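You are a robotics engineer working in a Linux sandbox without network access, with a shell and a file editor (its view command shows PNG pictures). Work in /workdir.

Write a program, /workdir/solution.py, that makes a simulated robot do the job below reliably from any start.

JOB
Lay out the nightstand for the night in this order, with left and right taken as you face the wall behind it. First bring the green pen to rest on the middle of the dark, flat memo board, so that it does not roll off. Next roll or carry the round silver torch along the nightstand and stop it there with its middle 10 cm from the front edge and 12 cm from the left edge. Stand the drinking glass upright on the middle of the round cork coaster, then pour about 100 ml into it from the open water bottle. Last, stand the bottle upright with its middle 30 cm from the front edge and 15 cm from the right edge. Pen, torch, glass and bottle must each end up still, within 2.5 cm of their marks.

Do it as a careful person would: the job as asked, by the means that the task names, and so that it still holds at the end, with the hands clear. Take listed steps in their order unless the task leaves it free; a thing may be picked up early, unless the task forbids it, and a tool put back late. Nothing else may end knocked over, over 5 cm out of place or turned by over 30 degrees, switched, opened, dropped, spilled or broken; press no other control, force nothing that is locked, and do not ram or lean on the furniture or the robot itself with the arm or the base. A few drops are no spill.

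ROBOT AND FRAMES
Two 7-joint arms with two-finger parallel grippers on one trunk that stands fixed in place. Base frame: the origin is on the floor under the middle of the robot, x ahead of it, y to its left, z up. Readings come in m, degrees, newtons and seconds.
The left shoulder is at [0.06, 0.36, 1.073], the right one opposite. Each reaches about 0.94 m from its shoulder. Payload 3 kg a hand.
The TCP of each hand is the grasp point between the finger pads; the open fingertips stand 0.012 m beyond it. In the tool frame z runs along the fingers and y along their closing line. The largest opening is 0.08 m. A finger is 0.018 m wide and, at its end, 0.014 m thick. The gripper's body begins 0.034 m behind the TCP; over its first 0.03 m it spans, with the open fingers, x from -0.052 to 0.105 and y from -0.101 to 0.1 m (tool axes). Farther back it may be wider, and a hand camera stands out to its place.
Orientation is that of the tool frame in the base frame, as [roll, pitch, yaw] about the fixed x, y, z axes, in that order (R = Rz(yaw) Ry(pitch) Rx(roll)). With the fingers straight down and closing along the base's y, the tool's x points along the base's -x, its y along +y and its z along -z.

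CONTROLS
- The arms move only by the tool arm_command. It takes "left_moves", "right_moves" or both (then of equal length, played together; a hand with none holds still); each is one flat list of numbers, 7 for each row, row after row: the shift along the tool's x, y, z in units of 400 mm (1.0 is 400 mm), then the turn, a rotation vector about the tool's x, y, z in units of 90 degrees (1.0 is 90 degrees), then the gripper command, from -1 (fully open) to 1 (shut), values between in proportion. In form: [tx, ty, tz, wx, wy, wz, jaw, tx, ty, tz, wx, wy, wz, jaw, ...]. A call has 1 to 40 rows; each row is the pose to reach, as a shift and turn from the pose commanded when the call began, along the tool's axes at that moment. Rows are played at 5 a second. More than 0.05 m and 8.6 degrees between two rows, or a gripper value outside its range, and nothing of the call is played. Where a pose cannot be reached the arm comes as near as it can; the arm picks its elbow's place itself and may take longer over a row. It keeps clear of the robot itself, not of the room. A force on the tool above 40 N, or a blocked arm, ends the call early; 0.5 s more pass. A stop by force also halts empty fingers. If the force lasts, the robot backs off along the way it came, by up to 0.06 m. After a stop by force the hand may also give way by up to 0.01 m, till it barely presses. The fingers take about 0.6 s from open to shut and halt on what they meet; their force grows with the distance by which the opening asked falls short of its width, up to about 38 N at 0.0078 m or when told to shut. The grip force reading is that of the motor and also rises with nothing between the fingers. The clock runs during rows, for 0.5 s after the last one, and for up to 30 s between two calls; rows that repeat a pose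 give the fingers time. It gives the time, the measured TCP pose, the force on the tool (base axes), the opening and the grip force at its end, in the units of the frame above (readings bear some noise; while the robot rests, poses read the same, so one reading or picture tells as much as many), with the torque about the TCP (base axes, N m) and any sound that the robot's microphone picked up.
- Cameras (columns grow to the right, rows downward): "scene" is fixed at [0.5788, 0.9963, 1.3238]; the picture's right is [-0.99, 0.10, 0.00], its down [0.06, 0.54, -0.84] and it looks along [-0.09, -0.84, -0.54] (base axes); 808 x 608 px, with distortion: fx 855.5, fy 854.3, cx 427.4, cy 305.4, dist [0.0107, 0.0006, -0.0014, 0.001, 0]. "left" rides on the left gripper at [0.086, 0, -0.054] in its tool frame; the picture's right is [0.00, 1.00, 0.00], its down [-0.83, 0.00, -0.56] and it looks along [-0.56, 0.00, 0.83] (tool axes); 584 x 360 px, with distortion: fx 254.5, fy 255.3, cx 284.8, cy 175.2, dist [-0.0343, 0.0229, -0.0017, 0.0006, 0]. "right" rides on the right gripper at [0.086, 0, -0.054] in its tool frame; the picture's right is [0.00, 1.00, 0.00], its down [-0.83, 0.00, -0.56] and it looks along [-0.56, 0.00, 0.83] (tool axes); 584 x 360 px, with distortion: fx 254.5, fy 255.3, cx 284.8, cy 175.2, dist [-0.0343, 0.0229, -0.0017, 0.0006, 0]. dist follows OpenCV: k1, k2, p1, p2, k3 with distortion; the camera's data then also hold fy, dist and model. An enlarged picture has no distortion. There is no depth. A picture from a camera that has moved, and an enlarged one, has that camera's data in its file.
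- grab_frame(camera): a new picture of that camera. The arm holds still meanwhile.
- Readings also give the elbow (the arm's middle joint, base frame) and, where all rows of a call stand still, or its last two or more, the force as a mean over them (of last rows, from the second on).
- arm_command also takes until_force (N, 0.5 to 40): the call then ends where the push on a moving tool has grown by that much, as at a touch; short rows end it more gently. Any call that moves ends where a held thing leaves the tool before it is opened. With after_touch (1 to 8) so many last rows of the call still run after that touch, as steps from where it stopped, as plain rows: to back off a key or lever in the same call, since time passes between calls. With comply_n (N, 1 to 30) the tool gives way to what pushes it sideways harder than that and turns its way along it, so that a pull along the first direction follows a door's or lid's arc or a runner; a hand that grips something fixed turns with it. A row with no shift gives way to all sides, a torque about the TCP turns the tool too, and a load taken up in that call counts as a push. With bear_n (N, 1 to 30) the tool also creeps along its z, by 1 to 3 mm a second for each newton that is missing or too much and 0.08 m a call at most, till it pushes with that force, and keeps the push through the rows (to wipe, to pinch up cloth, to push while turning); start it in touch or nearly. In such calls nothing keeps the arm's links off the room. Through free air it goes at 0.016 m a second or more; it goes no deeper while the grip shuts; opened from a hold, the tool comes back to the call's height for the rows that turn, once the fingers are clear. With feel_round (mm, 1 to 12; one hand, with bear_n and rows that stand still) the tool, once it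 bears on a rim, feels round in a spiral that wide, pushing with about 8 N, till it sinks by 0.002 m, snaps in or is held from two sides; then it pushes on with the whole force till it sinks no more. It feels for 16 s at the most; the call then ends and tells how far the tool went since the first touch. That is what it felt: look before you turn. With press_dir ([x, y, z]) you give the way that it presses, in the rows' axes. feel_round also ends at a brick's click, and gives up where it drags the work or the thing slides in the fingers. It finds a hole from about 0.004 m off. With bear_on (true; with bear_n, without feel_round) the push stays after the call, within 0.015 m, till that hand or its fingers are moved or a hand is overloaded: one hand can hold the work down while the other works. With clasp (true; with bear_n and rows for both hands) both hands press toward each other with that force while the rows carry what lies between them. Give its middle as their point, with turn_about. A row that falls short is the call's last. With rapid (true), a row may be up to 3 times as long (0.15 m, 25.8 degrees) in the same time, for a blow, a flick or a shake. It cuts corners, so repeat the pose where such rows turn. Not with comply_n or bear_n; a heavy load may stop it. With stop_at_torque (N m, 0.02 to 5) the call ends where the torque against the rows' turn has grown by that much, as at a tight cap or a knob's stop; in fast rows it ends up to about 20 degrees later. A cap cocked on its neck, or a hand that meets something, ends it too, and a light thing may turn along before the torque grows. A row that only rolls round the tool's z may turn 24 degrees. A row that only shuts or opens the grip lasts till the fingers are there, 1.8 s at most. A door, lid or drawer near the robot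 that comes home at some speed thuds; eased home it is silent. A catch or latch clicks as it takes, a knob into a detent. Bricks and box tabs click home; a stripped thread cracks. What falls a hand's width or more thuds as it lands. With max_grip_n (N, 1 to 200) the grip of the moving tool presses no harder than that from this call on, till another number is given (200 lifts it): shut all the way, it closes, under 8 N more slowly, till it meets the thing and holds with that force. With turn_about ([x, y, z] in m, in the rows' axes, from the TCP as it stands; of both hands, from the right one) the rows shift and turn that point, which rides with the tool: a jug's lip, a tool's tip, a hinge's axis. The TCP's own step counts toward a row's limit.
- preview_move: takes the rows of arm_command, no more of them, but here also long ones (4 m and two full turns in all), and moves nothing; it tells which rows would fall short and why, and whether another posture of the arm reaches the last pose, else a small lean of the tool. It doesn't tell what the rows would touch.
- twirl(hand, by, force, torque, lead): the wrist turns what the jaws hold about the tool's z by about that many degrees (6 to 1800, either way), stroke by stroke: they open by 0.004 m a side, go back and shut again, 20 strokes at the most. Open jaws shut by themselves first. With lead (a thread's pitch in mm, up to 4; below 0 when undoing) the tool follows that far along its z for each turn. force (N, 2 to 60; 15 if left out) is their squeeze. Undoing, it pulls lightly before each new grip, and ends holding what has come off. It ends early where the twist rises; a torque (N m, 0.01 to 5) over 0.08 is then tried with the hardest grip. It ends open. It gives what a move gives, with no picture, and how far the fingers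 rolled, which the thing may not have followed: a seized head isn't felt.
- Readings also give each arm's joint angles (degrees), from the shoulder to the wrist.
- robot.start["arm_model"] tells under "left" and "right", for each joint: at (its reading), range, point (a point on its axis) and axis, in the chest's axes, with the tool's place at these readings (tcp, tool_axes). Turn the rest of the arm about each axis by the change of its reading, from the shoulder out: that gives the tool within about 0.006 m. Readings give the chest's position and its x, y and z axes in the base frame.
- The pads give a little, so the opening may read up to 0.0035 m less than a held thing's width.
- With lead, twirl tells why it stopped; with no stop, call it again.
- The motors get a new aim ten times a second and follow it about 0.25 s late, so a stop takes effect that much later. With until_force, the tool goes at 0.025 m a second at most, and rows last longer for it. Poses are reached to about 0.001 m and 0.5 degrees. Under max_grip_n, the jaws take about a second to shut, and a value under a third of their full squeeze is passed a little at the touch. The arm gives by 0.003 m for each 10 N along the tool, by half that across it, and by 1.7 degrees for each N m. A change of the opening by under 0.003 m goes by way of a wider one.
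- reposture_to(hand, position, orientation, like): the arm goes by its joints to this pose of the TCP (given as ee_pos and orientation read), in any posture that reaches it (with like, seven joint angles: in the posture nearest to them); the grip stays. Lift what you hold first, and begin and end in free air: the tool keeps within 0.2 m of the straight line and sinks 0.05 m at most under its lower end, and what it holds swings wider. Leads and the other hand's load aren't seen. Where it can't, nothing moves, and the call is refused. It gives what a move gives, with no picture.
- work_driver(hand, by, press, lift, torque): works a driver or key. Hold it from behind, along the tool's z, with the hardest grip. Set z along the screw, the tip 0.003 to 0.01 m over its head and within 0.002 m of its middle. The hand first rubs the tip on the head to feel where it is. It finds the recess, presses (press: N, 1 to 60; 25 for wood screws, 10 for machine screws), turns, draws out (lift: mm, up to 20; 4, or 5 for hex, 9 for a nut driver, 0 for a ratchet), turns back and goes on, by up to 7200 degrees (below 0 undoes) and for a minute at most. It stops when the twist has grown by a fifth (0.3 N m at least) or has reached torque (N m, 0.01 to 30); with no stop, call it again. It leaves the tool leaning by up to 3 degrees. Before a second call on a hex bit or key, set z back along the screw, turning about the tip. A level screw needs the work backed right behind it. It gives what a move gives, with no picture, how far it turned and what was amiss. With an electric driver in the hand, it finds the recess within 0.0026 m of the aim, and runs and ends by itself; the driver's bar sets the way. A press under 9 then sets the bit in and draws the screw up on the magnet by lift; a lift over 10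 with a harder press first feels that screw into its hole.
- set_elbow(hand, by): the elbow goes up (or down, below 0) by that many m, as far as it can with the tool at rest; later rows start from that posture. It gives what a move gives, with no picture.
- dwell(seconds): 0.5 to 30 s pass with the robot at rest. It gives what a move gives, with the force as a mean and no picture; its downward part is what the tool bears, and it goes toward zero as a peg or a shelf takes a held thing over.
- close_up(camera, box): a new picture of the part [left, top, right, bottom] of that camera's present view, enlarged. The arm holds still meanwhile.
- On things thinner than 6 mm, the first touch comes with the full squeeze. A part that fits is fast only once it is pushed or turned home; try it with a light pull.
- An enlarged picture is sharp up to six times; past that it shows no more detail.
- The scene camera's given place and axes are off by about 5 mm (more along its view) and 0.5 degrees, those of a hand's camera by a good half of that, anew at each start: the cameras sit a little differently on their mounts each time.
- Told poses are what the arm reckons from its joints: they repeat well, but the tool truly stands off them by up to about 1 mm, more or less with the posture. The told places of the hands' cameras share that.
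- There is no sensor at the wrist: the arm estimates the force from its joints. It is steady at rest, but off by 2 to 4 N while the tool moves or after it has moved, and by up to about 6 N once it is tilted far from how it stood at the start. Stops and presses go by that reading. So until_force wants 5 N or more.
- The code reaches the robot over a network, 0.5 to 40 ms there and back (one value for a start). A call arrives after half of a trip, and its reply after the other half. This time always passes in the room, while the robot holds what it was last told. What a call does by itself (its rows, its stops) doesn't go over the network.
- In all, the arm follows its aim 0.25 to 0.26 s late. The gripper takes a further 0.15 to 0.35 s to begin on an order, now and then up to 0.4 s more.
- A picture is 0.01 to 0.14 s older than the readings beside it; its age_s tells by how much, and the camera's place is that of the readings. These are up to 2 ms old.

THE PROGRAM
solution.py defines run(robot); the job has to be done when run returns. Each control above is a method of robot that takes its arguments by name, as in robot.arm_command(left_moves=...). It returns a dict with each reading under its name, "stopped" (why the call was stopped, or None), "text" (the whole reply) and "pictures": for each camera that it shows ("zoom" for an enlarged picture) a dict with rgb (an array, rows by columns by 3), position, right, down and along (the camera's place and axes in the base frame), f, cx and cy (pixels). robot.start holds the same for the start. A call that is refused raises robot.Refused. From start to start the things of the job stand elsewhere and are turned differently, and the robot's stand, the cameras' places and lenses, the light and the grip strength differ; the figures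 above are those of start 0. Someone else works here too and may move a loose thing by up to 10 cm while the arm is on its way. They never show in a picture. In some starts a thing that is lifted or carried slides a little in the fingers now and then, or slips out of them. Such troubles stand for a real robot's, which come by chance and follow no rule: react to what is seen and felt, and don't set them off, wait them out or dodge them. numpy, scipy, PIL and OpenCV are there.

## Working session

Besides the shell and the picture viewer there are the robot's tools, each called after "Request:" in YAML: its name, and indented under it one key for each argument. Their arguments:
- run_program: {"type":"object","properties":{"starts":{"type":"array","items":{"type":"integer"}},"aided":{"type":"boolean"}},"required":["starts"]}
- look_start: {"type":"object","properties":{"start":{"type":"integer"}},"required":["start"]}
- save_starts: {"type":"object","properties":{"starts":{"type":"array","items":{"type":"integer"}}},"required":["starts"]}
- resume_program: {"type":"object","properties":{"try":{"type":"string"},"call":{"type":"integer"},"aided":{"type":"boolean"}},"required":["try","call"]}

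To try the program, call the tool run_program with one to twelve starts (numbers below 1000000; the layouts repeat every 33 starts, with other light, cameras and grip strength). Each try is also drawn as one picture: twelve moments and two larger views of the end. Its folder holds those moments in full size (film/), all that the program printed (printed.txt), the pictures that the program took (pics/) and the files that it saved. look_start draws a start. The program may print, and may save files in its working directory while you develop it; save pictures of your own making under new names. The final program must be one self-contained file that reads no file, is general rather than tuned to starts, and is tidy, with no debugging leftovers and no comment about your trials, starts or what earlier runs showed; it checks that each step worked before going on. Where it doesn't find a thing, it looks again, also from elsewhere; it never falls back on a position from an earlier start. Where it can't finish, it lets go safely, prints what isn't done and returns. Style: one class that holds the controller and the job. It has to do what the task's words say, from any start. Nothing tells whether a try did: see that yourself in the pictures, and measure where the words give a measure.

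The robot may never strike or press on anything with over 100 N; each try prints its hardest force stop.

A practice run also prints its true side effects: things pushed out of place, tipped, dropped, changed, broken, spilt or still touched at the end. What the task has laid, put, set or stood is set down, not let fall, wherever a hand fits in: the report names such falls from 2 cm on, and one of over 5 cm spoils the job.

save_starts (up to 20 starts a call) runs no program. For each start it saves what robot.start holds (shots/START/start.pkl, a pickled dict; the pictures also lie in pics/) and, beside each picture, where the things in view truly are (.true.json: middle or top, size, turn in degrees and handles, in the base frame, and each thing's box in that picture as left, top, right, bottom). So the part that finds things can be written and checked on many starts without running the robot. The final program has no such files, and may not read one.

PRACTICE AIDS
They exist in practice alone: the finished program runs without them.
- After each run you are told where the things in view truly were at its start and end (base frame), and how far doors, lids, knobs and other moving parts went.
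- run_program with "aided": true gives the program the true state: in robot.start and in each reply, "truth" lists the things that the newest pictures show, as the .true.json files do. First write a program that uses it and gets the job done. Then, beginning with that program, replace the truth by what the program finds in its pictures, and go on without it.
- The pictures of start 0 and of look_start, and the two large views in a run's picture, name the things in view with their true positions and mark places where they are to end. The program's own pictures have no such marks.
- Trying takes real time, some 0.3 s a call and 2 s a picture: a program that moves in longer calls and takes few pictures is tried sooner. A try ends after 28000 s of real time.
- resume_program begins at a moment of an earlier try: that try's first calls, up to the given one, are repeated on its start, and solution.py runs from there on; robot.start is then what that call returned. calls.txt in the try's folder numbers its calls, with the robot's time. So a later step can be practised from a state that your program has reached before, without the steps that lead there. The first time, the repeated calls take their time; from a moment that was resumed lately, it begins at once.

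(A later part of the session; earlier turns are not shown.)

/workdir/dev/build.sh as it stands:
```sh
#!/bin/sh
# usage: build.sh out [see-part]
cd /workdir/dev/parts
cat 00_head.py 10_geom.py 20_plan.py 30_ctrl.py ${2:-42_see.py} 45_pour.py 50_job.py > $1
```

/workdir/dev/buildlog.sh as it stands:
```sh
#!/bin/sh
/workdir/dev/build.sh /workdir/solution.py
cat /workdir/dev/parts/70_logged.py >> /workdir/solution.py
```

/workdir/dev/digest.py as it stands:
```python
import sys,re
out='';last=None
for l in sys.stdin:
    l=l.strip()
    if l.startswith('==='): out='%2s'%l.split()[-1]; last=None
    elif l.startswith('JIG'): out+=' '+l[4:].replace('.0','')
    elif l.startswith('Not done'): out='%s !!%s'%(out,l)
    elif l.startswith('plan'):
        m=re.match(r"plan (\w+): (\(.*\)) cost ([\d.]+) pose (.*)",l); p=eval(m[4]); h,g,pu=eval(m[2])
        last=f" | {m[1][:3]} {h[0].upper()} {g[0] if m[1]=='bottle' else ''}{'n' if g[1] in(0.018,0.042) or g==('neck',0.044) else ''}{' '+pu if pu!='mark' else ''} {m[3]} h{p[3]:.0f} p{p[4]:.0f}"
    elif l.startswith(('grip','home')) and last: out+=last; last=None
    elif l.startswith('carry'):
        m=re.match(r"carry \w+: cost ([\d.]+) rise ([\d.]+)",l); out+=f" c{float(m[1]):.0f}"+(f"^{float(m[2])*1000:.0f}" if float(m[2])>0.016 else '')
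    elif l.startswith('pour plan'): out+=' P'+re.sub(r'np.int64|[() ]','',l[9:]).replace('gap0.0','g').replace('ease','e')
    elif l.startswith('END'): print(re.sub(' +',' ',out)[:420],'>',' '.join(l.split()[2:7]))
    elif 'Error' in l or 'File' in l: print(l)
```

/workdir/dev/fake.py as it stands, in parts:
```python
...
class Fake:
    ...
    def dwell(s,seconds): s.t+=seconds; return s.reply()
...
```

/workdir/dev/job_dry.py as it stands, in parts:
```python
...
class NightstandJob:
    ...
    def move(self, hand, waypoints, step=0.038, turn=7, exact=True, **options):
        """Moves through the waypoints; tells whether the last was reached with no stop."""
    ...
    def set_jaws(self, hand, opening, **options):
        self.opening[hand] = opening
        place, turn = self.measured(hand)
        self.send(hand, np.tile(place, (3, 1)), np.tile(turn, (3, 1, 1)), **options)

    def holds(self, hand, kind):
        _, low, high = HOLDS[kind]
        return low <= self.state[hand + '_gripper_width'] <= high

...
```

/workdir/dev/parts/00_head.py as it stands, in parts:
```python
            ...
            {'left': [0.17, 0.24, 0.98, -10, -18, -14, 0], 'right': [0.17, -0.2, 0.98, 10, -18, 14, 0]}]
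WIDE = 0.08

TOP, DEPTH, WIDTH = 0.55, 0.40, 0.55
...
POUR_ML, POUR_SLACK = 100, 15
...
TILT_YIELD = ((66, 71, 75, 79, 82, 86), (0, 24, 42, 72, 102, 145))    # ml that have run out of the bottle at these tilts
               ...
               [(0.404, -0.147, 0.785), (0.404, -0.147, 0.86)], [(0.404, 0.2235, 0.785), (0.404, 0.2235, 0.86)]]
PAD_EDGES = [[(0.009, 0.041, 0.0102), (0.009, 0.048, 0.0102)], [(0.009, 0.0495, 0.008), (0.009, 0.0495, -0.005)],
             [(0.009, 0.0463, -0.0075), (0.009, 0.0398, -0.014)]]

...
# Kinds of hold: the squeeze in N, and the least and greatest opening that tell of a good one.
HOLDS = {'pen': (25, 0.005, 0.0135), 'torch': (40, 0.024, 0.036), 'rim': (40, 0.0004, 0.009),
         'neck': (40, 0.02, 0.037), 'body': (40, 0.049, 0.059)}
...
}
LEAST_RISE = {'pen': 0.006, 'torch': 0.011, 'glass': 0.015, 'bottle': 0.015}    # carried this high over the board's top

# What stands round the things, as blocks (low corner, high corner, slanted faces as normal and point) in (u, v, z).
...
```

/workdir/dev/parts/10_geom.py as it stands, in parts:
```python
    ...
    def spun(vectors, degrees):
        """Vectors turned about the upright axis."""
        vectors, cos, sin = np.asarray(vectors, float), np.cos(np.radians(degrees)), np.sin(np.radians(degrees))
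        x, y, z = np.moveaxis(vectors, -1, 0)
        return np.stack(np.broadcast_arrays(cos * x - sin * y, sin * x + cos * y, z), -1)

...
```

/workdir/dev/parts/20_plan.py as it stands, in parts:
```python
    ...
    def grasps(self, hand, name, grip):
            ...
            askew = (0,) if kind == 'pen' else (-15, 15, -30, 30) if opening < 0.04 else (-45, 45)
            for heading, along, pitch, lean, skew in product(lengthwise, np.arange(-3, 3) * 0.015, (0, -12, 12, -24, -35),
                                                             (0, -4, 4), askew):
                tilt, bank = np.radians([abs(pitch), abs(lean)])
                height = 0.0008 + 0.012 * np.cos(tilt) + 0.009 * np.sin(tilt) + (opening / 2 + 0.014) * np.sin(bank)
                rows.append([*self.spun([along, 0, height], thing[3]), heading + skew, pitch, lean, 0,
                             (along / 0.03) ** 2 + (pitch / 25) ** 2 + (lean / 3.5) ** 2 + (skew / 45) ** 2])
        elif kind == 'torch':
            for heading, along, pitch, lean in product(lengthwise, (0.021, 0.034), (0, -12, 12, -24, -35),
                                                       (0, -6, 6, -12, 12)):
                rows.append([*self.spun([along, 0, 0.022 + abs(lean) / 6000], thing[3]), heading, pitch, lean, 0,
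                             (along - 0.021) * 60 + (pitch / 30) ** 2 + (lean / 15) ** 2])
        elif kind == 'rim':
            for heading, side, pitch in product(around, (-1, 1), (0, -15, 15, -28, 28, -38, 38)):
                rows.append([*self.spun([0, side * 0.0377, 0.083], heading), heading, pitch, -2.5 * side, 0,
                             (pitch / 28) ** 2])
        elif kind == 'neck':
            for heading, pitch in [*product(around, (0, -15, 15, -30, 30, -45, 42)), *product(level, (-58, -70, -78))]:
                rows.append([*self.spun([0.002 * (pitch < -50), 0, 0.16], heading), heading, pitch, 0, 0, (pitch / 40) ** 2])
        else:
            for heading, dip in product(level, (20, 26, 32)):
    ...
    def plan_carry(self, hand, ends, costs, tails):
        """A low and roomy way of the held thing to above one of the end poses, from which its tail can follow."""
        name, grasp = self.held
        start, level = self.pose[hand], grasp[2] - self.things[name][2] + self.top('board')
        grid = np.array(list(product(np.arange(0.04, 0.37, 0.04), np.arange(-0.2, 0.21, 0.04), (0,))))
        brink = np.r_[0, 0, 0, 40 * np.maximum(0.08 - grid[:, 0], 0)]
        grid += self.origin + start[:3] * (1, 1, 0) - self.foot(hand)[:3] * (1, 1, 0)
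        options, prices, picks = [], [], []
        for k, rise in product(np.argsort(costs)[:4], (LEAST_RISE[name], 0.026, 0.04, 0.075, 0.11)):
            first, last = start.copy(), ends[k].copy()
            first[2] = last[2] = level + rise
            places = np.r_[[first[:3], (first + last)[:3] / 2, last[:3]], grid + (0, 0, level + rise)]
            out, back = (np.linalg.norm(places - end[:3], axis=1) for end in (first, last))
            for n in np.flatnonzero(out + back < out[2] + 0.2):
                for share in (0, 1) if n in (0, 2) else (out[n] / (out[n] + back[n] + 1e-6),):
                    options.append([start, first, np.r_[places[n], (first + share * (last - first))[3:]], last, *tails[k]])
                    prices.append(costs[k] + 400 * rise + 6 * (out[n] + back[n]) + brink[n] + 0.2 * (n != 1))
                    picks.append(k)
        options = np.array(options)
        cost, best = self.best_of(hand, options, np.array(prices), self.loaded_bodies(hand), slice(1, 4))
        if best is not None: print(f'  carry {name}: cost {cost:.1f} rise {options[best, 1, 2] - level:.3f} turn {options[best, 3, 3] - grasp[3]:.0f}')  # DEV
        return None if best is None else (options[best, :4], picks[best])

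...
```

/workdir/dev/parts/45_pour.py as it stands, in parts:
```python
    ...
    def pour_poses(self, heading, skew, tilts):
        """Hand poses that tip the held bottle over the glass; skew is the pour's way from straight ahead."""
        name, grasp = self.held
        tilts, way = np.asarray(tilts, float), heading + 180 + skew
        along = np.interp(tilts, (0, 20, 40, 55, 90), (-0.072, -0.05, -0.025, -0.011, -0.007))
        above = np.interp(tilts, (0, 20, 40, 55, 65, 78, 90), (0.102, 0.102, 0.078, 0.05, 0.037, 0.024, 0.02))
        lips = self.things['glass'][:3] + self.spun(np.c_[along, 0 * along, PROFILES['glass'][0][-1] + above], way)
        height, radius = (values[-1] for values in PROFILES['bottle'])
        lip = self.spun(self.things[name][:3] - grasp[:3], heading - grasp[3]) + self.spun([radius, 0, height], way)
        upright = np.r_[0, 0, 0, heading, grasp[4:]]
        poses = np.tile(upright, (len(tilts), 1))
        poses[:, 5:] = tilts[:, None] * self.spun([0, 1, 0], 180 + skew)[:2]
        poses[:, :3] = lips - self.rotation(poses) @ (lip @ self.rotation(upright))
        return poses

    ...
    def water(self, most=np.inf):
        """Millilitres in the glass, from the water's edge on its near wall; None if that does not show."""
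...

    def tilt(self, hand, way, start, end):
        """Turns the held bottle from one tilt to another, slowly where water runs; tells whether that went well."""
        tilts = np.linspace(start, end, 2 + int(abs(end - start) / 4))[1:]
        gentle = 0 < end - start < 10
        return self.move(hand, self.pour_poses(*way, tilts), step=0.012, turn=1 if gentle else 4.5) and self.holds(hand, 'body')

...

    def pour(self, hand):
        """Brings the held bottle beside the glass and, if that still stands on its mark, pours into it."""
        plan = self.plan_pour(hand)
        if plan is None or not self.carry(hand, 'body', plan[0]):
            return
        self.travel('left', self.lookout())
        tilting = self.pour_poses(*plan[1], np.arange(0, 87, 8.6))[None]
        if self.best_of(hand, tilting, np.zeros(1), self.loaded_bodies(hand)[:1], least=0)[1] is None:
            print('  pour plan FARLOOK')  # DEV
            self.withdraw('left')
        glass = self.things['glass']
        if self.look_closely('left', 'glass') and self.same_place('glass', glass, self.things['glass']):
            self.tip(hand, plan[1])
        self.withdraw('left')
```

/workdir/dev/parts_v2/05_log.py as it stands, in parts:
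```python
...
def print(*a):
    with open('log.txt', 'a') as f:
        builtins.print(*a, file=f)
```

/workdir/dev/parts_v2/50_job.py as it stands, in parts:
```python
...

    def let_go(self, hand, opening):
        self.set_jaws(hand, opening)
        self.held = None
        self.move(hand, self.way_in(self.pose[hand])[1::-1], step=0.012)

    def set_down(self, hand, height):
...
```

```bash
cd /workdir/dev; python3 - <<'E'
p='parts/00_head.py'; s=open(p).read()
s=s.replace("""PAD_EDGES = [[(0.009, 0.041, 0.0102), (0.009, 0.048, 0.0102)], [(0.009, 0.0495, 0.008), (0.009, 0.0495, -0.005)],
             [(0.009, 0.0463, -0.0075), (0.009, 0.0398, -0.014)]]""","""PAD_EDGES = [[(0.0087, 0.041, 0.0109), (0.0087, 0.048, 0.0109)], [(0.0087, 0.0495, 0.0087), (0.0087, 0.0495, -0.0043)],
             [(0.0087, 0.0463, -0.0068), (0.0087, 0.0398, -0.0133)]]""")
s=s.replace("""LEAST_RISE = {'pen': 0.006, 'torch': 0.011, 'glass': 0.015, 'bottle': 0.015}    # carried this high over the board's top
""","""# Things are carried low, this far over the board's top: enough for one that slides down in the fingers.
LEAST_RISE = {'pen': 0.006, 'torch': 0.011, 'glass': 0.02, 'bottle': 0.026}
""")
s=s.replace("WIDE = 0.08\n","WIDE, SHUT = 0.08, 0.0004\n").replace("'rim': (40, 0.0004, 0.009)","'rim': (40, SHUT, 0.009)")
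open(p,'w').write(s)
p='parts/20_plan.py'; s=open(p).read()
s=s.replace("(LEAST_RISE[name], 0.026, 0.04, 0.075, 0.11)","np.add(LEAST_RISE[name], (0, 0.017, 0.034, 0.065, 0.1))")
s=s.replace("""            for heading, along, pitch, lean in product(lengthwise, (0.021, 0.034), (0, -12, 12, -24, -35),
                                                       (0, -6, 6, -12, 12)):
                rows.append([*self.spun([along, 0, 0.022 + abs(lean) / 6000], thing[3]), heading, pitch, lean, 0,
                             (along - 0.021) * 60 + (pitch / 30) ** 2 + (lean / 15) ** 2])
""","""            for heading, along, raised, pitch, lean in product(lengthwise, (0.021, 0.034), (0, 0.005),
                                                               (0, -12, 12, -24, -35), (0, -6, 6, -12, 12)):
                rows.append([*self.spun([along, 0, 0.017 + raised + abs(lean) / 6000], thing[3]), heading, pitch, lean, 0,
                             (along - 0.021) * 60 + raised * 600 + (pitch / 30) ** 2 + (lean / 15) ** 2])
""")
open(p,'w').write(s)
p='parts/45_pour.py'; s=open(p).read()
s=s.replace("(0.102, 0.102, 0.078, 0.05, 0.037, 0.024, 0.02)","(0.11, 0.106, 0.08, 0.05, 0.037, 0.024, 0.02)")
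a=s.index("    def tilt(self"); b=s.index("    def pour(self")
s=s[:a]+'''    def tilt(self, hand, way, end, wait):
        """Turns the held bottle to a tilt, slowly where water runs, and waits; tells whether that went well."""
        start = np.hypot(*self.pose[hand][5:])
        poses = self.pour_poses(*way, np.linspace(start, end, 2 + int(abs(end - start) / 4))[1:])
        if not (self.move(hand, poses, step=0.012, turn=1 if 0 < end - start < 10 else 4.5) and self.holds(hand, 'body')):
            return False
        self.state = self.robot.dwell(seconds=wait)
        return True

    def tip(self, hand, way):
        """Tips the bottle farther each time till the glass holds enough; the level is read with the flow stopped."""
        tilt, goal = 0, 71
        while goal > tilt and self.tilt(hand, way, goal, 4) and self.tilt(hand, way, goal - 5, 1):
            tilt = goal
            self.poured = self.water(self.poured + 60) or max(self.poured, np.interp(tilt, *TILT_YIELD))
            print('  tilt %.1f poured %.0f' % (tilt, self.poured))  # DEV
            if self.poured < POUR_ML - 4:
                goal = min(tilt + np.clip((POUR_ML - self.poured) / 11, 0.4, 4), 88)
        self.tilt(hand, way, 0, 0.5)
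        self.poured = self.water() or self.poured

'''+s[b:]
open(p,'w').write(s)
p='parts/50_job.py'; s=open(p).read()
s=s.replace("""    def let_go(self, hand, opening):
        self.set_jaws(hand, opening)
""","""    def let_go(self, hand, opening):
        \"\"\"Opens the fingers and draws back. Fingers that are shut on nothing may rest on the thing, and stay shut.\"\"\"
        if self.state[hand + '_gripper_width'] > SHUT:
            self.set_jaws(hand, opening)
""")
open(p,'w').write(s)
E
sed -i 's/if float(m\[2\])>0.016/if float(m[2])>(0.027 if "bottle" in l or "glass" in l else 0.016)/' lg.py digest.py
export OMP_NUM_THREADS=1; python3 t15.py "[(0,0)]"; bash dry.sh 2 3 7 8 14 18 21 23 24 25 28 32 | sed -E 's/ h-?[0-9]+ p-?[0-9]+//g; s/ P\[[^ ]*//'
```

```text
0 0 origin ([-1.0, -0.2], [0.9, 0.5]) far ([-0.7, 0.3], [1.0, 0.9]) near ([0.3, 0.3], [1.1, 1.2]) q 0.65 mount [-0.8  0.1 -0.   0.1 -3.7  1.9]
 2 | pen L drag 5.2 | pen L 1.9 c5 | tor L 1.0 c6 | gla L 0.4 c9 | bot R body 2.8 c14 c12 > [] sim 174 cpu 9
 3 | pen L n 6.3 c6 | tor R 1.0 c7 | gla R 4.1 c12 | bot R body 5.4 c14 c12 > [] sim 159 cpu 8
 7 | pen L 1.1 c5 | tor L 1.0 c7 | gla R 6.9 c11 | bot R body 4.2 c14 c12 > [] sim 160 cpu 6
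 8 | pen L 0.0 c4 | tor R 1.0 c7 | gla R 7.6 c15 | bot R body 2.3 c14 c12 > [] sim 156 cpu 6
14 | pen L 0.0 c5 | tor L 1.0 c6 | gla R 14.5 c17 | bot L neck aside 6.3 c12 | bot R body 2.1 c14 c12 > [] sim 176 cpu 11
18 | pen L n 10.1 c20^40 | tor L 1.0 c6 | gla L 0.0 c9 | bot L neck aside 8.4 c14 | bot R body 3.7 c12 c12 > [] sim 179 cpu 15
21 | pen L n 6.9 c6 | tor L 1.0 c6 | gla L 0.1 c9 | bot L neck aside 6.6 c12 | bot R body 3.3 c13 c12 > [] sim 177 cpu 23
23 | pen R n 4.3 c19^40 | tor L 1.0 c6 | gla R 0.0 c9 | bot R body 4.7 c14 c12 > [] sim 161 cpu 12
24 | pen R n 10.7 c7 | tor R 1.0 c7 | gla R 0.0 c9 | bot R body 3.8 c20 c15 > [] sim 164 cpu 10
25 | pen L 0.0 c4 | tor R 1.0 c7 | gla R 1.0 c10 | bot R neck aside 16.0 c17 | bot R body 1.4 c14 c12 > [] sim 193 cpu 8
28 | pen L 0.5 c4 | tor R 1.0 c7 | bot R neck aside 7.0 c12 | gla L 3.3 c11 | bot R body 2.2 c12 c12 > [] sim 184 cpu 6
32 | pen L n 8.4 c7 | tor L 1.0 c6 | gla L 0.3 c9 | bot R neck aside 6.6 c12 | bot R body 5.9 c14 c12 > [] sim 176 cpu 13
```

```bash
cd /workdir/dev; ./buildlog.sh; python3 -c "import ast;ast.parse(open('/workdir/solution.py').read())"
```

```text
(no output)
```

Request:
run_program:
  starts: [165,166,169,170,171,174,180,183]
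  aided: true

```text
start 165: the program ran to its end; ended at 268 s after 159 calls; force stops 0; side effects: none; picture: runs/016_start165/film.png
truly, at the start (base frame, m): pen middle [0.456, 0.107, 0.555], turned -90.0 degrees; memo board middle [0.54, -0.2, 0.554], turned 0.0 degrees; torch middle [0.427, -0.165, 0.572], turned -90.0 degrees; nightstand top top [0.59, -0.024, 0.55], turned -90.0 degrees; tumbler middle [0.686, -0.151, 0.596], turned -7.0 degrees; coaster middle [0.615, -0.025, 0.553], turned -6.0 degrees; water bottle middle [0.764, -0.051, 0.637], turned 161.0 degrees; do-not-disturb switch middle [0.792, 0.146, 0.823], turned to -3.5 degrees (shut -4.0, open 4.0); make-up-room switch middle [0.792, 0.112, 0.823], turned to -3.5 degrees (shut -4.0, open 4.0); left lamp switch middle [0.792, 0.06, 0.823], turned to -3.5 degrees (shut -4.0, open 4.0); right lamp switch middle [0.792, 0.026, 0.823], turned to -3.5 degrees (shut -4.0, open 4.0); master switch middle [0.792, -0.043, 0.823], turned to 3.5 degrees (shut -4.0, open 4.0); telephone handset middle [0.681, 0.161, 0.602], turned -90.0 degrees; telephone key 7 middle [0.646, 0.114, 0.585], slid to -0.0 (shut 0.0, open 0.002); telephone key star middle [0.628, 0.114, 0.583], slid to -0.0 (shut 0.0, open 0.002); telephone key 4 middle [0.663, 0.114, 0.587], slid to -0.0 (shut 0.0, open 0.002)
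truly, at the end (base frame, m): pen middle [0.54, -0.2, 0.562], turned -90.0 degrees; memo board middle [0.54, -0.2, 0.554], turned 0.0 degrees; torch middle [0.49, 0.132, 0.572], turned -61.0 degrees; nightstand top top [0.59, -0.024, 0.55], turned -90.0 degrees; tumbler middle [0.618, -0.021, 0.602], turned -20.0 degrees; coaster middle [0.615, -0.025, 0.553], turned -6.0 degrees; water bottle middle [0.689, -0.15, 0.637], turned 131.0 degrees; do-not-disturb switch middle [0.792, 0.146, 0.823], turned to -3.5 degrees (shut -4.0, open 4.0); make-up-room switch middle [0.792, 0.112, 0.823], turned to -3.5 degrees (shut -4.0, open 4.0); left lamp switch middle [0.792, 0.06, 0.823], turned to -3.5 degrees (shut -4.0, open 4.0); right lamp switch middle [0.792, 0.026, 0.823], turned to -3.5 degrees (shut -4.0, open 4.0); tote bag middle [0.485, -0.638, 0.724]; master switch middle [0.792, -0.043, 0.823], turned to 3.5 degrees (shut -4.0, open 4.0); left pillow middle [0.684, 0.558, 0.721]
truly, parts that move: do-not-disturb switch turns from -4 (shut) to 4 (open) degrees: -3.5 at the start, -3.5 to -3.5 on the way, -3.5 at the end; make-up-room switch turns from -4 (shut) to 4 (open) degrees: -3.5 at the start, -3.5 to -3.5 on the way, -3.5 at the end; left lamp switch turns from -4 (shut) to 4 (open) degrees: -3.5 at the start, -3.5 to -3.5 on the way, -3.5 at the end; right lamp switch turns from -4 (shut) to 4 (open) degrees: -3.5 at the start, -3.5 to -3.5 on the way, -3.5 at the end; master switch turns from -4 (shut) to 4 (open) degrees: 3.5 at the start, 3.5 to 3.5 on the way, 3.5 at the end; telephone key 7 slides from 0 (shut) to 2 (open) mm: -0 at the start, -0 to -0 on the way, -0 at the end; telephone key star slides from 0 (shut) to 2 (open) mm: -0 at the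 start, -0 to -0 on the way, -0 at the end; telephone key 4 slides from 0 (shut) to 2 (open) mm: -0 at the start, -0 to -0 on the way, -0 at the end

start 166: the program ran to its end; ended at 202 s after 119 calls; force stops 0; side effects: none; picture: runs/016_start166/film.png
truly, at the start (base frame, m): pen middle [0.524, 0.089, 0.555], turned -90.0 degrees; memo board middle [0.54, -0.15, 0.554], turned 0.0 degrees; torch middle [0.445, -0.006, 0.572], turned -90.0 degrees; nightstand top top [0.59, 0.027, 0.55], turned -90.0 degrees; tumbler middle [0.68, -0.09, 0.596], turned -90.0 degrees; coaster middle [0.595, 0.027, 0.553], turned 178.0 degrees; water bottle middle [0.767, -0.03, 0.637], turned -87.0 degrees; do-not-disturb switch middle [0.792, 0.196, 0.823], turned to -3.5 degrees (shut -4.0, open 4.0); make-up-room switch middle [0.792, 0.162, 0.823], turned to -3.5 degrees (shut -4.0, open 4.0); left lamp switch middle [0.792, 0.11, 0.823], turned to -3.5 degrees (shut -4.0, open 4.0); right lamp switch middle [0.792, 0.076, 0.823], turned to -3.5 degrees (shut -4.0, open 4.0); master switch middle [0.792, 0.007, 0.823], turned to 3.5 degrees (shut -4.0, open 4.0); telephone handset middle [0.681, 0.211, 0.602], turned -90.0 degrees; telephone key 4 middle [0.663, 0.164, 0.587], slid to -0.0 (shut 0.0, open 0.002); telephone key 1 middle [0.681, 0.164, 0.589], slid to -0.0 (shut 0.0, open 0.002); telephone key 7 middle [0.646, 0.164, 0.585], slid to -0.0 (shut 0.0, open 0.002)
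truly, at the end (base frame, m): pen middle [0.534, -0.152, 0.562], turned -90.0 degrees; memo board middle [0.54, -0.15, 0.554], turned 0.0 degrees; torch middle [0.491, 0.18, 0.572], turned -60.0 degrees; nightstand top top [0.59, 0.027, 0.55], turned -90.0 degrees; tumbler middle [0.594, 0.029, 0.602], turned -105.0 degrees; coaster middle [0.595, 0.027, 0.553], turned 178.0 degrees; water bottle middle [0.689, -0.098, 0.637], turned -116.0 degrees; do-not-disturb switch middle [0.792, 0.196, 0.823], turned to -3.5 degrees (shut -4.0, open 4.0); make-up-room switch middle [0.792, 0.162, 0.823], turned to -3.5 degrees (shut -4.0, open 4.0); left lamp switch middle [0.792, 0.11, 0.823], turned to -3.5 degrees (shut -4.0, open 4.0); right lamp switch middle [0.792, 0.076, 0.823], turned to -3.5 degrees (shut -4.0, open 4.0); tote bag middle [0.486, -0.588, 0.724]; master switch middle [0.792, 0.007, 0.823], turned to 3.5 degrees (shut -4.0, open 4.0); left pillow middle [0.684, 0.608, 0.721]
truly, parts that move: do-not-disturb switch turns from -4 (shut) to 4 (open) degrees: -3.5 at the start, -3.5 to -3.5 on the way, -3.5 at the end; make-up-room switch turns from -4 (shut) to 4 (open) degrees: -3.5 at the start, -3.5 to -3.5 on the way, -3.5 at the end; left lamp switch turns from -4 (shut) to 4 (open) degrees: -3.5 at the start, -3.5 to -3.5 on the way, -3.5 at the end; right lamp switch turns from -4 (shut) to 4 (open) degrees: -3.5 at the start, -3.5 to -3.5 on the way, -3.5 at the end; master switch turns from -4 (shut) to 4 (open) degrees: 3.5 at the start, 3.5 to 3.5 on the way, 3.5 at the end; telephone key 4 slides from 0 (shut) to 2 (open) mm: -0 at the start, -0 to -0 on the way, -0 at the end; telephone key 1 slides from 0 (shut) to 2 (open) mm: -0 at the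 start, -0 to -0 on the way, -0 at the end; telephone key 7 slides from 0 (shut) to 2 (open) mm: -0 at the start, -0 to -0 on the way, -0 at the end

start 169: the program ran to its end; ended at 338 s after 197 calls; force stops 0; side effects: none; picture: runs/016_start169/film.png
truly, at the start (base frame, m): pen middle [0.561, 0.13, 0.555], turned -90.0 degrees; memo board middle [0.59, -0.1, 0.554], turned 0.0 degrees; torch middle [0.489, -0.081, 0.572], turned -90.0 degrees; nightstand top top [0.64, 0.076, 0.55], turned -90.0 degrees; tumbler middle [0.714, -0.068, 0.596], turned -68.0 degrees; coaster middle [0.673, 0.063, 0.553], turned 168.0 degrees; water bottle middle [0.794, 0.03, 0.637], turned 80.0 degrees; left lamp switch middle [0.842, 0.16, 0.823], turned to -3.5 degrees (shut -4.0, open 4.0); master switch middle [0.842, 0.057, 0.823], turned to 3.5 degrees (shut -4.0, open 4.0); make-up-room switch middle [0.842, 0.212, 0.823], turned to -3.5 degrees (shut -4.0, open 4.0); right lamp switch middle [0.842, 0.126, 0.823], turned to -3.5 degrees (shut -4.0, open 4.0); do-not-disturb switch middle [0.842, 0.246, 0.823], turned to -3.5 degrees (shut -4.0, open 4.0); tote bag middle [0.535, -0.538, 0.724]; near pillow middle [0.763, -0.493, 0.695]; telephone speaker key middle [0.656, 0.174, 0.581], slid to -0.0 (shut 0.0, open 0.002); telephone redial key middle [0.656, 0.211, 0.581], slid to -0.0 (shut 0.0, open 0.002)
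truly, at the end (base frame, m): pen middle [0.591, -0.101, 0.562], turned -119.0 degrees; memo board middle [0.59, -0.1, 0.554], turned 0.0 degrees; torch middle [0.536, 0.232, 0.572], turned -60.0 degrees; nightstand top top [0.64, 0.076, 0.55], turned -90.0 degrees; tumbler middle [0.671, 0.065, 0.602], turned -53.0 degrees; coaster middle [0.673, 0.063, 0.553], turned 168.0 degrees; water bottle middle [0.74, -0.05, 0.637], turned 51.0 degrees; do-not-disturb switch middle [0.842, 0.246, 0.823], turned to -3.5 degrees (shut -4.0, open 4.0); make-up-room switch middle [0.842, 0.212, 0.823], turned to -3.5 degrees (shut -4.0, open 4.0); left lamp switch middle [0.842, 0.16, 0.823], turned to -3.5 degrees (shut -4.0, open 4.0); right lamp switch middle [0.842, 0.126, 0.823], turned to -3.5 degrees (shut -4.0, open 4.0); tote bag middle [0.535, -0.538, 0.724]; master switch middle [0.842, 0.057, 0.823], turned to 3.5 degrees (shut -4.0, open 4.0); left pillow middle [0.734, 0.658, 0.721]
truly, parts that move: left lamp switch turns from -4 (shut) to 4 (open) degrees: -3.5 at the start, -3.5 to -3.5 on the way, -3.5 at the end; master switch turns from -4 (shut) to 4 (open) degrees: 3.5 at the start, 3.5 to 3.5 on the way, 3.5 at the end; make-up-room switch turns from -4 (shut) to 4 (open) degrees: -3.5 at the start, -3.5 to -3.5 on the way, -3.5 at the end; right lamp switch turns from -4 (shut) to 4 (open) degrees: -3.5 at the start, -3.5 to -3.5 on the way, -3.5 at the end; do-not-disturb switch turns from -4 (shut) to 4 (open) degrees: -3.5 at the start, -3.5 to -3.5 on the way, -3.5 at the end; telephone speaker key slides from 0 (shut) to 2 (open) mm: -0 at the start, -0 to -0 on the way, -0 at the end; telephone redial key slides from 0 (shut) to 2 (open) mm: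 -0 at the start, -0 to -0 on the way, -0 at the end; telephone key hash slides from 0 (shut) to 2 (open) mm: -0 at the start, -0 to -0 on the way, -0 at the end

start 170: the program ran to its end; ended at 267 s after 165 calls; force stops 0; side effects: none; picture: runs/016_start170/film.png
truly, at the start (base frame, m): pen middle [0.546, 0.1, 0.555], turned -90.0 degrees; memo board middle [0.527, -0.138, 0.554], turned 104.0 degrees; torch middle [0.482, 0.098, 0.572], turned -90.0 degrees; nightstand top top [0.64, 0.076, 0.55], turned -90.0 degrees; tumbler middle [0.727, -0.08, 0.596], turned -29.0 degrees; coaster middle [0.64, 0.06, 0.553], turned -90.0 degrees; water bottle middle [0.783, 0.044, 0.637], turned 144.0 degrees; do-not-disturb switch middle [0.842, 0.246, 0.823], turned to -3.5 degrees (shut -4.0, open 4.0); make-up-room switch middle [0.842, 0.212, 0.823], turned to -3.5 degrees (shut -4.0, open 4.0); left lamp switch middle [0.842, 0.16, 0.823], turned to -3.5 degrees (shut -4.0, open 4.0); right lamp switch middle [0.842, 0.126, 0.823], turned to -3.5 degrees (shut -4.0, open 4.0); telephone redial key middle [0.656, 0.211, 0.581], slid to -0.0 (shut 0.0, open 0.002); telephone handset middle [0.732, 0.261, 0.602], turned -90.0 degrees; telephone key star middle [0.678, 0.214, 0.583], slid to -0.0 (shut 0.0, open 0.002); telephone key 7 middle [0.696, 0.214, 0.585], slid to -0.0 (shut 0.0, open 0.002); telephone key 0 middle [0.678, 0.195, 0.583], slid to -0.0 (shut 0.0, open 0.002)
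truly, at the end (base frame, m): pen middle [0.524, -0.137, 0.562], turned -166.0 degrees; memo board middle [0.527, -0.138, 0.554], turned 104.0 degrees; torch middle [0.538, 0.226, 0.572], turned -120.0 degrees; nightstand top top [0.64, 0.076, 0.55], turned -90.0 degrees; tumbler middle [0.637, 0.059, 0.602], turned -14.0 degrees; coaster middle [0.641, 0.06, 0.553], turned -90.0 degrees; water bottle middle [0.739, -0.049, 0.637], turned 176.0 degrees; do-not-disturb switch middle [0.842, 0.246, 0.823], turned to -3.5 degrees (shut -4.0, open 4.0); make-up-room switch middle [0.842, 0.212, 0.823], turned to -3.5 degrees (shut -4.0, open 4.0); left lamp switch middle [0.842, 0.16, 0.823], turned to -3.5 degrees (shut -4.0, open 4.0); tote bag middle [0.535, -0.538, 0.724]; right lamp switch middle [0.842, 0.126, 0.823], turned to -3.5 degrees (shut -4.0, open 4.0); master switch middle [0.842, 0.057, 0.823], turned to 3.5 degrees (shut -4.0, open 4.0); left pillow middle [0.734, 0.658, 0.721]
truly, parts that move: do-not-disturb switch turns from -4 (shut) to 4 (open) degrees: -3.5 at the start, -3.5 to -3.5 on the way, -3.5 at the end; make-up-room switch turns from -4 (shut) to 4 (open) degrees: -3.5 at the start, -3.5 to -3.5 on the way, -3.5 at the end; left lamp switch turns from -4 (shut) to 4 (open) degrees: -3.5 at the start, -3.5 to -3.5 on the way, -3.5 at the end; right lamp switch turns from -4 (shut) to 4 (open) degrees: -3.5 at the start, -3.5 to -3.5 on the way, -3.5 at the end; telephone redial key slides from 0 (shut) to 2 (open) mm: -0 at the start, -0 to -0 on the way, -0 at the end; telephone key star slides from 0 (shut) to 2 (open) mm: -0 at the start, -0 to -0 on the way, -0 at the end; telephone key 7 slides from 0 (shut) to 2 (open) mm: -0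 at the start, -0 to -0 on the way, -0 at the end; telephone key 0 slides from 0 (shut) to 2 (open) mm: -0 at the start, -0 to -0 on the way, -0 at the end

start 171: the program ran to its end; ended at 206 s after 119 calls; force stops 0; side effects: none; picture: runs/016_start171/film.png
truly, at the start (base frame, m): pen middle [0.529, 0.222, 0.555], turned -90.0 degrees; memo board middle [0.59, -0.15, 0.554], turned 0.0 degrees; torch middle [0.496, -0.026, 0.572], turned -90.0 degrees; nightstand top top [0.64, 0.027, 0.55], turned -90.0 degrees; tumbler middle [0.761, -0.053, 0.596], turned -119.0 degrees; coaster middle [0.64, 0.01, 0.553], turned -90.0 degrees; water bottle middle [0.759, 0.051, 0.637], turned -102.0 degrees; tote bag middle [0.536, -0.588, 0.724]; master switch middle [0.842, 0.007, 0.823], turned to 3.5 degrees (shut -4.0, open 4.0); near pillow middle [0.763, -0.543, 0.695]; lid middle [0.81, -0.17, 0.557], turned -90.0 degrees; do-not-disturb switch middle [0.842, 0.196, 0.823], turned to -3.5 degrees (shut -4.0, open 4.0); make-up-room switch middle [0.842, 0.162, 0.823], turned to -3.5 degrees (shut -4.0, open 4.0); left lamp switch middle [0.842, 0.11, 0.823], turned to -3.5 degrees (shut -4.0, open 4.0); right lamp switch middle [0.842, 0.076, 0.823], turned to -3.5 degrees (shut -4.0, open 4.0); telephone redial key middle [0.656, 0.161, 0.581], slid to -0.0 (shut 0.0, open 0.002)
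truly, at the end (base frame, m): pen middle [0.589, -0.15, 0.562], turned -90.0 degrees; memo board middle [0.59, -0.15, 0.554], turned 0.0 degrees; torch middle [0.539, 0.184, 0.572], turned -60.0 degrees; nightstand top top [0.64, 0.027, 0.55], turned -90.0 degrees; tumbler middle [0.638, 0.01, 0.602], turned -101.0 degrees; coaster middle [0.64, 0.01, 0.553], turned -90.0 degrees; water bottle middle [0.739, -0.099, 0.637], turned -102.0 degrees; do-not-disturb switch middle [0.842, 0.196, 0.823], turned to -3.5 degrees (shut -4.0, open 4.0); make-up-room switch middle [0.842, 0.162, 0.823], turned to -3.5 degrees (shut -4.0, open 4.0); left lamp switch middle [0.842, 0.11, 0.823], turned to -3.5 degrees (shut -4.0, open 4.0); right lamp switch middle [0.842, 0.076, 0.823], turned to -3.5 degrees (shut -4.0, open 4.0); tote bag middle [0.536, -0.588, 0.724]; master switch middle [0.842, 0.007, 0.823], turned to 3.5 degrees (shut -4.0, open 4.0); left pillow middle [0.734, 0.608, 0.721]
truly, parts that move: master switch turns from -4 (shut) to 4 (open) degrees: 3.5 at the start, 3.5 to 3.5 on the way, 3.5 at the end; do-not-disturb switch turns from -4 (shut) to 4 (open) degrees: -3.5 at the start, -3.5 to -3.5 on the way, -3.5 at the end; make-up-room switch turns from -4 (shut) to 4 (open) degrees: -3.5 at the start, -3.5 to -3.5 on the way, -3.5 at the end; left lamp switch turns from -4 (shut) to 4 (open) degrees: -3.5 at the start, -3.5 to -3.5 on the way, -3.5 at the end; right lamp switch turns from -4 (shut) to 4 (open) degrees: -3.5 at the start, -3.5 to -3.5 on the way, -3.5 at the end; telephone redial key slides from 0 (shut) to 2 (open) mm: -0 at the start, -0 to -0 on the way, -0 at the end; telephone key star slides from 0 (shut) to 2 (open) mm: -0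 at the start, -0 to -0 on the way, -0 at the end; telephone speaker key slides from 0 (shut) to 2 (open) mm: -0 at the start, -0 to -0 on the way, -0 at the end

start 174: the program ran to its end; ended at 273 s after 158 calls; force stops 0; side effects: none; picture: runs/016_start174/film.png
truly, at the start (base frame, m): pen middle [0.516, 0.28, 0.555], turned -90.0 degrees; memo board middle [0.59, -0.1, 0.554], turned 0.0 degrees; torch middle [0.502, 0.1, 0.572], turned -90.0 degrees; nightstand top top [0.64, 0.076, 0.55], turned -90.0 degrees; tumbler middle [0.757, -0.021, 0.596], turned -58.0 degrees; coaster middle [0.64, 0.06, 0.553], turned -90.0 degrees; water bottle middle [0.787, 0.09, 0.637], turned 129.0 degrees; do-not-disturb switch middle [0.842, 0.246, 0.823], turned to -3.5 degrees (shut -4.0, open 4.0); make-up-room switch middle [0.842, 0.212, 0.823], turned to -3.5 degrees (shut -4.0, open 4.0); left lamp switch middle [0.842, 0.16, 0.823], turned to -3.5 degrees (shut -4.0, open 4.0); right lamp switch middle [0.842, 0.126, 0.823], turned to -3.5 degrees (shut -4.0, open 4.0); master switch middle [0.842, 0.057, 0.823], turned to 3.5 degrees (shut -4.0, open 4.0); telephone handset middle [0.732, 0.261, 0.602], turned -90.0 degrees; telephone redial key middle [0.656, 0.211, 0.581], slid to -0.0 (shut 0.0, open 0.002); telephone key star middle [0.678, 0.214, 0.583], slid to -0.0 (shut 0.0, open 0.002); telephone key 7 middle [0.696, 0.214, 0.585], slid to -0.0 (shut 0.0, open 0.002)
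truly, at the end (base frame, m): pen middle [0.587, -0.1, 0.562], turned -75.0 degrees; memo board middle [0.59, -0.1, 0.554], turned 0.0 degrees; torch middle [0.536, 0.234, 0.572], turned -61.0 degrees; nightstand top top [0.64, 0.076, 0.55], turned -90.0 degrees; tumbler middle [0.636, 0.063, 0.602], turned -72.0 degrees; coaster middle [0.64, 0.06, 0.553], turned -90.0 degrees; water bottle middle [0.739, -0.051, 0.637], turned 158.0 degrees; do-not-disturb switch middle [0.842, 0.246, 0.823], turned to -3.5 degrees (shut -4.0, open 4.0); make-up-room switch middle [0.842, 0.212, 0.823], turned to -3.5 degrees (shut -4.0, open 4.0); left lamp switch middle [0.842, 0.16, 0.823], turned to -3.5 degrees (shut -4.0, open 4.0); tote bag middle [0.535, -0.538, 0.724]; right lamp switch middle [0.842, 0.126, 0.823], turned to -3.5 degrees (shut -4.0, open 4.0); master switch middle [0.842, 0.057, 0.823], turned to 3.5 degrees (shut -4.0, open 4.0); left pillow middle [0.734, 0.658, 0.721]
truly, parts that move: do-not-disturb switch turns from -4 (shut) to 4 (open) degrees: -3.5 at the start, -3.5 to -3.5 on the way, -3.5 at the end; make-up-room switch turns from -4 (shut) to 4 (open) degrees: -3.5 at the start, -3.5 to -3.5 on the way, -3.5 at the end; left lamp switch turns from -4 (shut) to 4 (open) degrees: -3.5 at the start, -3.5 to -3.5 on the way, -3.5 at the end; right lamp switch turns from -4 (shut) to 4 (open) degrees: -3.5 at the start, -3.5 to -3.5 on the way, -3.5 at the end; master switch turns from -4 (shut) to 4 (open) degrees: 3.5 at the start, 3.5 to 3.5 on the way, 3.5 at the end; telephone redial key slides from 0 (shut) to 2 (open) mm: -0 at the start, -0 to -0 on the way, -0 at the end; telephone key star slides from 0 (shut) to 2 (open) mm: -0 at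 the start, -0 to -0 on the way, -0 at the end; telephone key 7 slides from 0 (shut) to 2 (open) mm: -0 at the start, -0 to -0 on the way, -0 at the end

start 180: the program ran to its end; ended at 262 s after 162 calls; force stops 0; side effects: none; picture: runs/016_start180/film.png
truly, at the start (base frame, m): pen middle [0.562, 0.006, 0.555], turned -90.0 degrees; memo board middle [0.533, -0.201, 0.554], turned 179.0 degrees; torch middle [0.499, 0.073, 0.572], turned -90.0 degrees; nightstand top top [0.64, -0.023, 0.55], turned -90.0 degrees; tumbler middle [0.712, -0.172, 0.596], turned 83.0 degrees; coaster middle [0.64, -0.04, 0.553], turned -90.0 degrees; water bottle middle [0.8, -0.058, 0.637], turned 57.0 degrees; do-not-disturb switch middle [0.842, 0.146, 0.823], turned to -3.5 degrees (shut -4.0, open 4.0); make-up-room switch middle [0.842, 0.112, 0.823], turned to -3.5 degrees (shut -4.0, open 4.0); left lamp switch middle [0.842, 0.06, 0.823], turned to -3.5 degrees (shut -4.0, open 4.0); right lamp switch middle [0.842, 0.026, 0.823], turned to -3.5 degrees (shut -4.0, open 4.0); telephone redial key middle [0.656, 0.111, 0.581], slid to -0.0 (shut 0.0, open 0.002); telephone key star middle [0.678, 0.114, 0.583], slid to -0.0 (shut 0.0, open 0.002); telephone speaker key middle [0.656, 0.074, 0.581], slid to -0.0 (shut 0.0, open 0.002); telephone handset middle [0.731, 0.161, 0.602], turned -90.0 degrees; telephone key 0 middle [0.678, 0.096, 0.583], slid to -0.0 (shut 0.0, open 0.002)
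truly, at the end (base frame, m): pen middle [0.529, -0.201, 0.562], turned -91.0 degrees; memo board middle [0.533, -0.201, 0.554], turned 179.0 degrees; torch middle [0.535, 0.135, 0.572], turned -62.0 degrees; nightstand top top [0.64, -0.023, 0.55], turned -90.0 degrees; tumbler middle [0.641, -0.039, 0.602], turned 100.0 degrees; coaster middle [0.64, -0.04, 0.553], turned -90.0 degrees; water bottle middle [0.737, -0.15, 0.637], turned 42.0 degrees; do-not-disturb switch middle [0.842, 0.146, 0.823], turned to -3.5 degrees (shut -4.0, open 4.0); make-up-room switch middle [0.842, 0.112, 0.823], turned to -3.5 degrees (shut -4.0, open 4.0); left lamp switch middle [0.842, 0.06, 0.823], turned to -3.5 degrees (shut -4.0, open 4.0); tote bag middle [0.536, -0.638, 0.724]; right lamp switch middle [0.842, 0.026, 0.823], turned to -3.5 degrees (shut -4.0, open 4.0); master switch middle [0.842, -0.043, 0.823], turned to 3.5 degrees (shut -4.0, open 4.0); left pillow middle [0.734, 0.558, 0.721]
truly, parts that move: do-not-disturb switch turns from -4 (shut) to 4 (open) degrees: -3.5 at the start, -3.5 to -3.5 on the way, -3.5 at the end; make-up-room switch turns from -4 (shut) to 4 (open) degrees: -3.5 at the start, -3.5 to -3.5 on the way, -3.5 at the end; left lamp switch turns from -4 (shut) to 4 (open) degrees: -3.5 at the start, -3.5 to -3.5 on the way, -3.5 at the end; right lamp switch turns from -4 (shut) to 4 (open) degrees: -3.5 at the start, -3.5 to -3.5 on the way, -3.5 at the end; telephone redial key slides from 0 (shut) to 2 (open) mm: -0 at the start, -0 to -0 on the way, -0 at the end; telephone key star slides from 0 (shut) to 2 (open) mm: -0 at the start, -0 to -0 on the way, -0 at the end; telephone speaker key slides from 0 (shut) to 2 (open) mm: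 -0 at the start, -0 to -0 on the way, -0 at the end; telephone key 0 slides from 0 (shut) to 2 (open) mm: -0 at the start, -0 to -0 on the way, -0 at the end

start 183: the program ran to its end; ended at 303 s after 177 calls; force stops 0; side effects: none; picture: runs/016_start183/film.png
truly, at the start (base frame, m): pen middle [0.461, 0.105, 0.555], turned -90.0 degrees; memo board middle [0.556, -0.104, 0.554], turned 124.0 degrees; torch middle [0.502, 0.092, 0.572], turned -90.0 degrees; nightstand top top [0.64, 0.076, 0.55], turned -90.0 degrees; tumbler middle [0.73, -0.04, 0.596], turned -90.0 degrees; coaster middle [0.699, 0.068, 0.553], turned 2.0 degrees; water bottle middle [0.816, 0.027, 0.637], turned 16.0 degrees; do-not-disturb switch middle [0.842, 0.246, 0.823], turned to -3.5 degrees (shut -4.0, open 4.0); make-up-room switch middle [0.842, 0.212, 0.823], turned to -3.5 degrees (shut -4.0, open 4.0); left lamp switch middle [0.842, 0.16, 0.823], turned to -3.5 degrees (shut -4.0, open 4.0); tote bag middle [0.535, -0.538, 0.724]; right lamp switch middle [0.842, 0.126, 0.823], turned to -3.5 degrees (shut -4.0, open 4.0); master switch middle [0.842, 0.057, 0.823], turned to 3.5 degrees (shut -4.0, open 4.0); near pillow middle [0.763, -0.493, 0.695]; telephone redial key middle [0.656, 0.211, 0.581], slid to -0.0 (shut 0.0, open 0.002); telephone key star middle [0.678, 0.214, 0.583], slid to -0.0 (shut 0.0, open 0.002)
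truly, at the end (base frame, m): pen middle [0.554, -0.095, 0.562], turned -84.0 degrees; memo board middle [0.553, -0.092, 0.554], turned 125.0 degrees; torch middle [0.652, 0.043, 0.574], turned 180.0 degrees; nightstand top top [0.64, 0.076, 0.55], turned -90.0 degrees; tumbler middle [0.73, -0.04, 0.596], turned -90.0 degrees; coaster middle [0.699, 0.068, 0.553], turned 2.0 degrees; water bottle middle [0.816, 0.027, 0.637], turned 16.0 degrees; do-not-disturb switch middle [0.842, 0.246, 0.823], turned to -3.5 degrees (shut -4.0, open 4.0); make-up-room switch middle [0.842, 0.212, 0.823], turned to -3.5 degrees (shut -4.0, open 4.0); left lamp switch middle [0.842, 0.16, 0.823], turned to -3.5 degrees (shut -4.0, open 4.0); right lamp switch middle [0.842, 0.126, 0.823], turned to -3.5 degrees (shut -4.0, open 4.0); tote bag middle [0.535, -0.538, 0.724]; master switch middle [0.842, 0.057, 0.823], turned to 3.5 degrees (shut -4.0, open 4.0); left pillow middle [0.734, 0.658, 0.721]
truly, parts that move: do-not-disturb switch turns from -4 (shut) to 4 (open) degrees: -3.5 at the start, -3.5 to -3.5 on the way, -3.5 at the end; make-up-room switch turns from -4 (shut) to 4 (open) degrees: -3.5 at the start, -3.5 to -3.5 on the way, -3.5 at the end; left lamp switch turns from -4 (shut) to 4 (open) degrees: -3.5 at the start, -3.5 to -3.5 on the way, -3.5 at the end; right lamp switch turns from -4 (shut) to 4 (open) degrees: -3.5 at the start, -3.5 to -3.5 on the way, -3.5 at the end; master switch turns from -4 (shut) to 4 (open) degrees: 3.5 at the start, 3.5 to 3.5 on the way, 3.5 at the end; telephone redial key slides from 0 (shut) to 2 (open) mm: -0 at the start, -0 to -0 on the way, -0 at the end; telephone key star slides from 0 (shut) to 2 (open) mm: -0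 at the start, -0 to -0 on the way, -0 at the end; telephone speaker key slides from 0 (shut) to 2 (open) mm: -0 at the start, -0 to -0 on the way, -0 at the end
```

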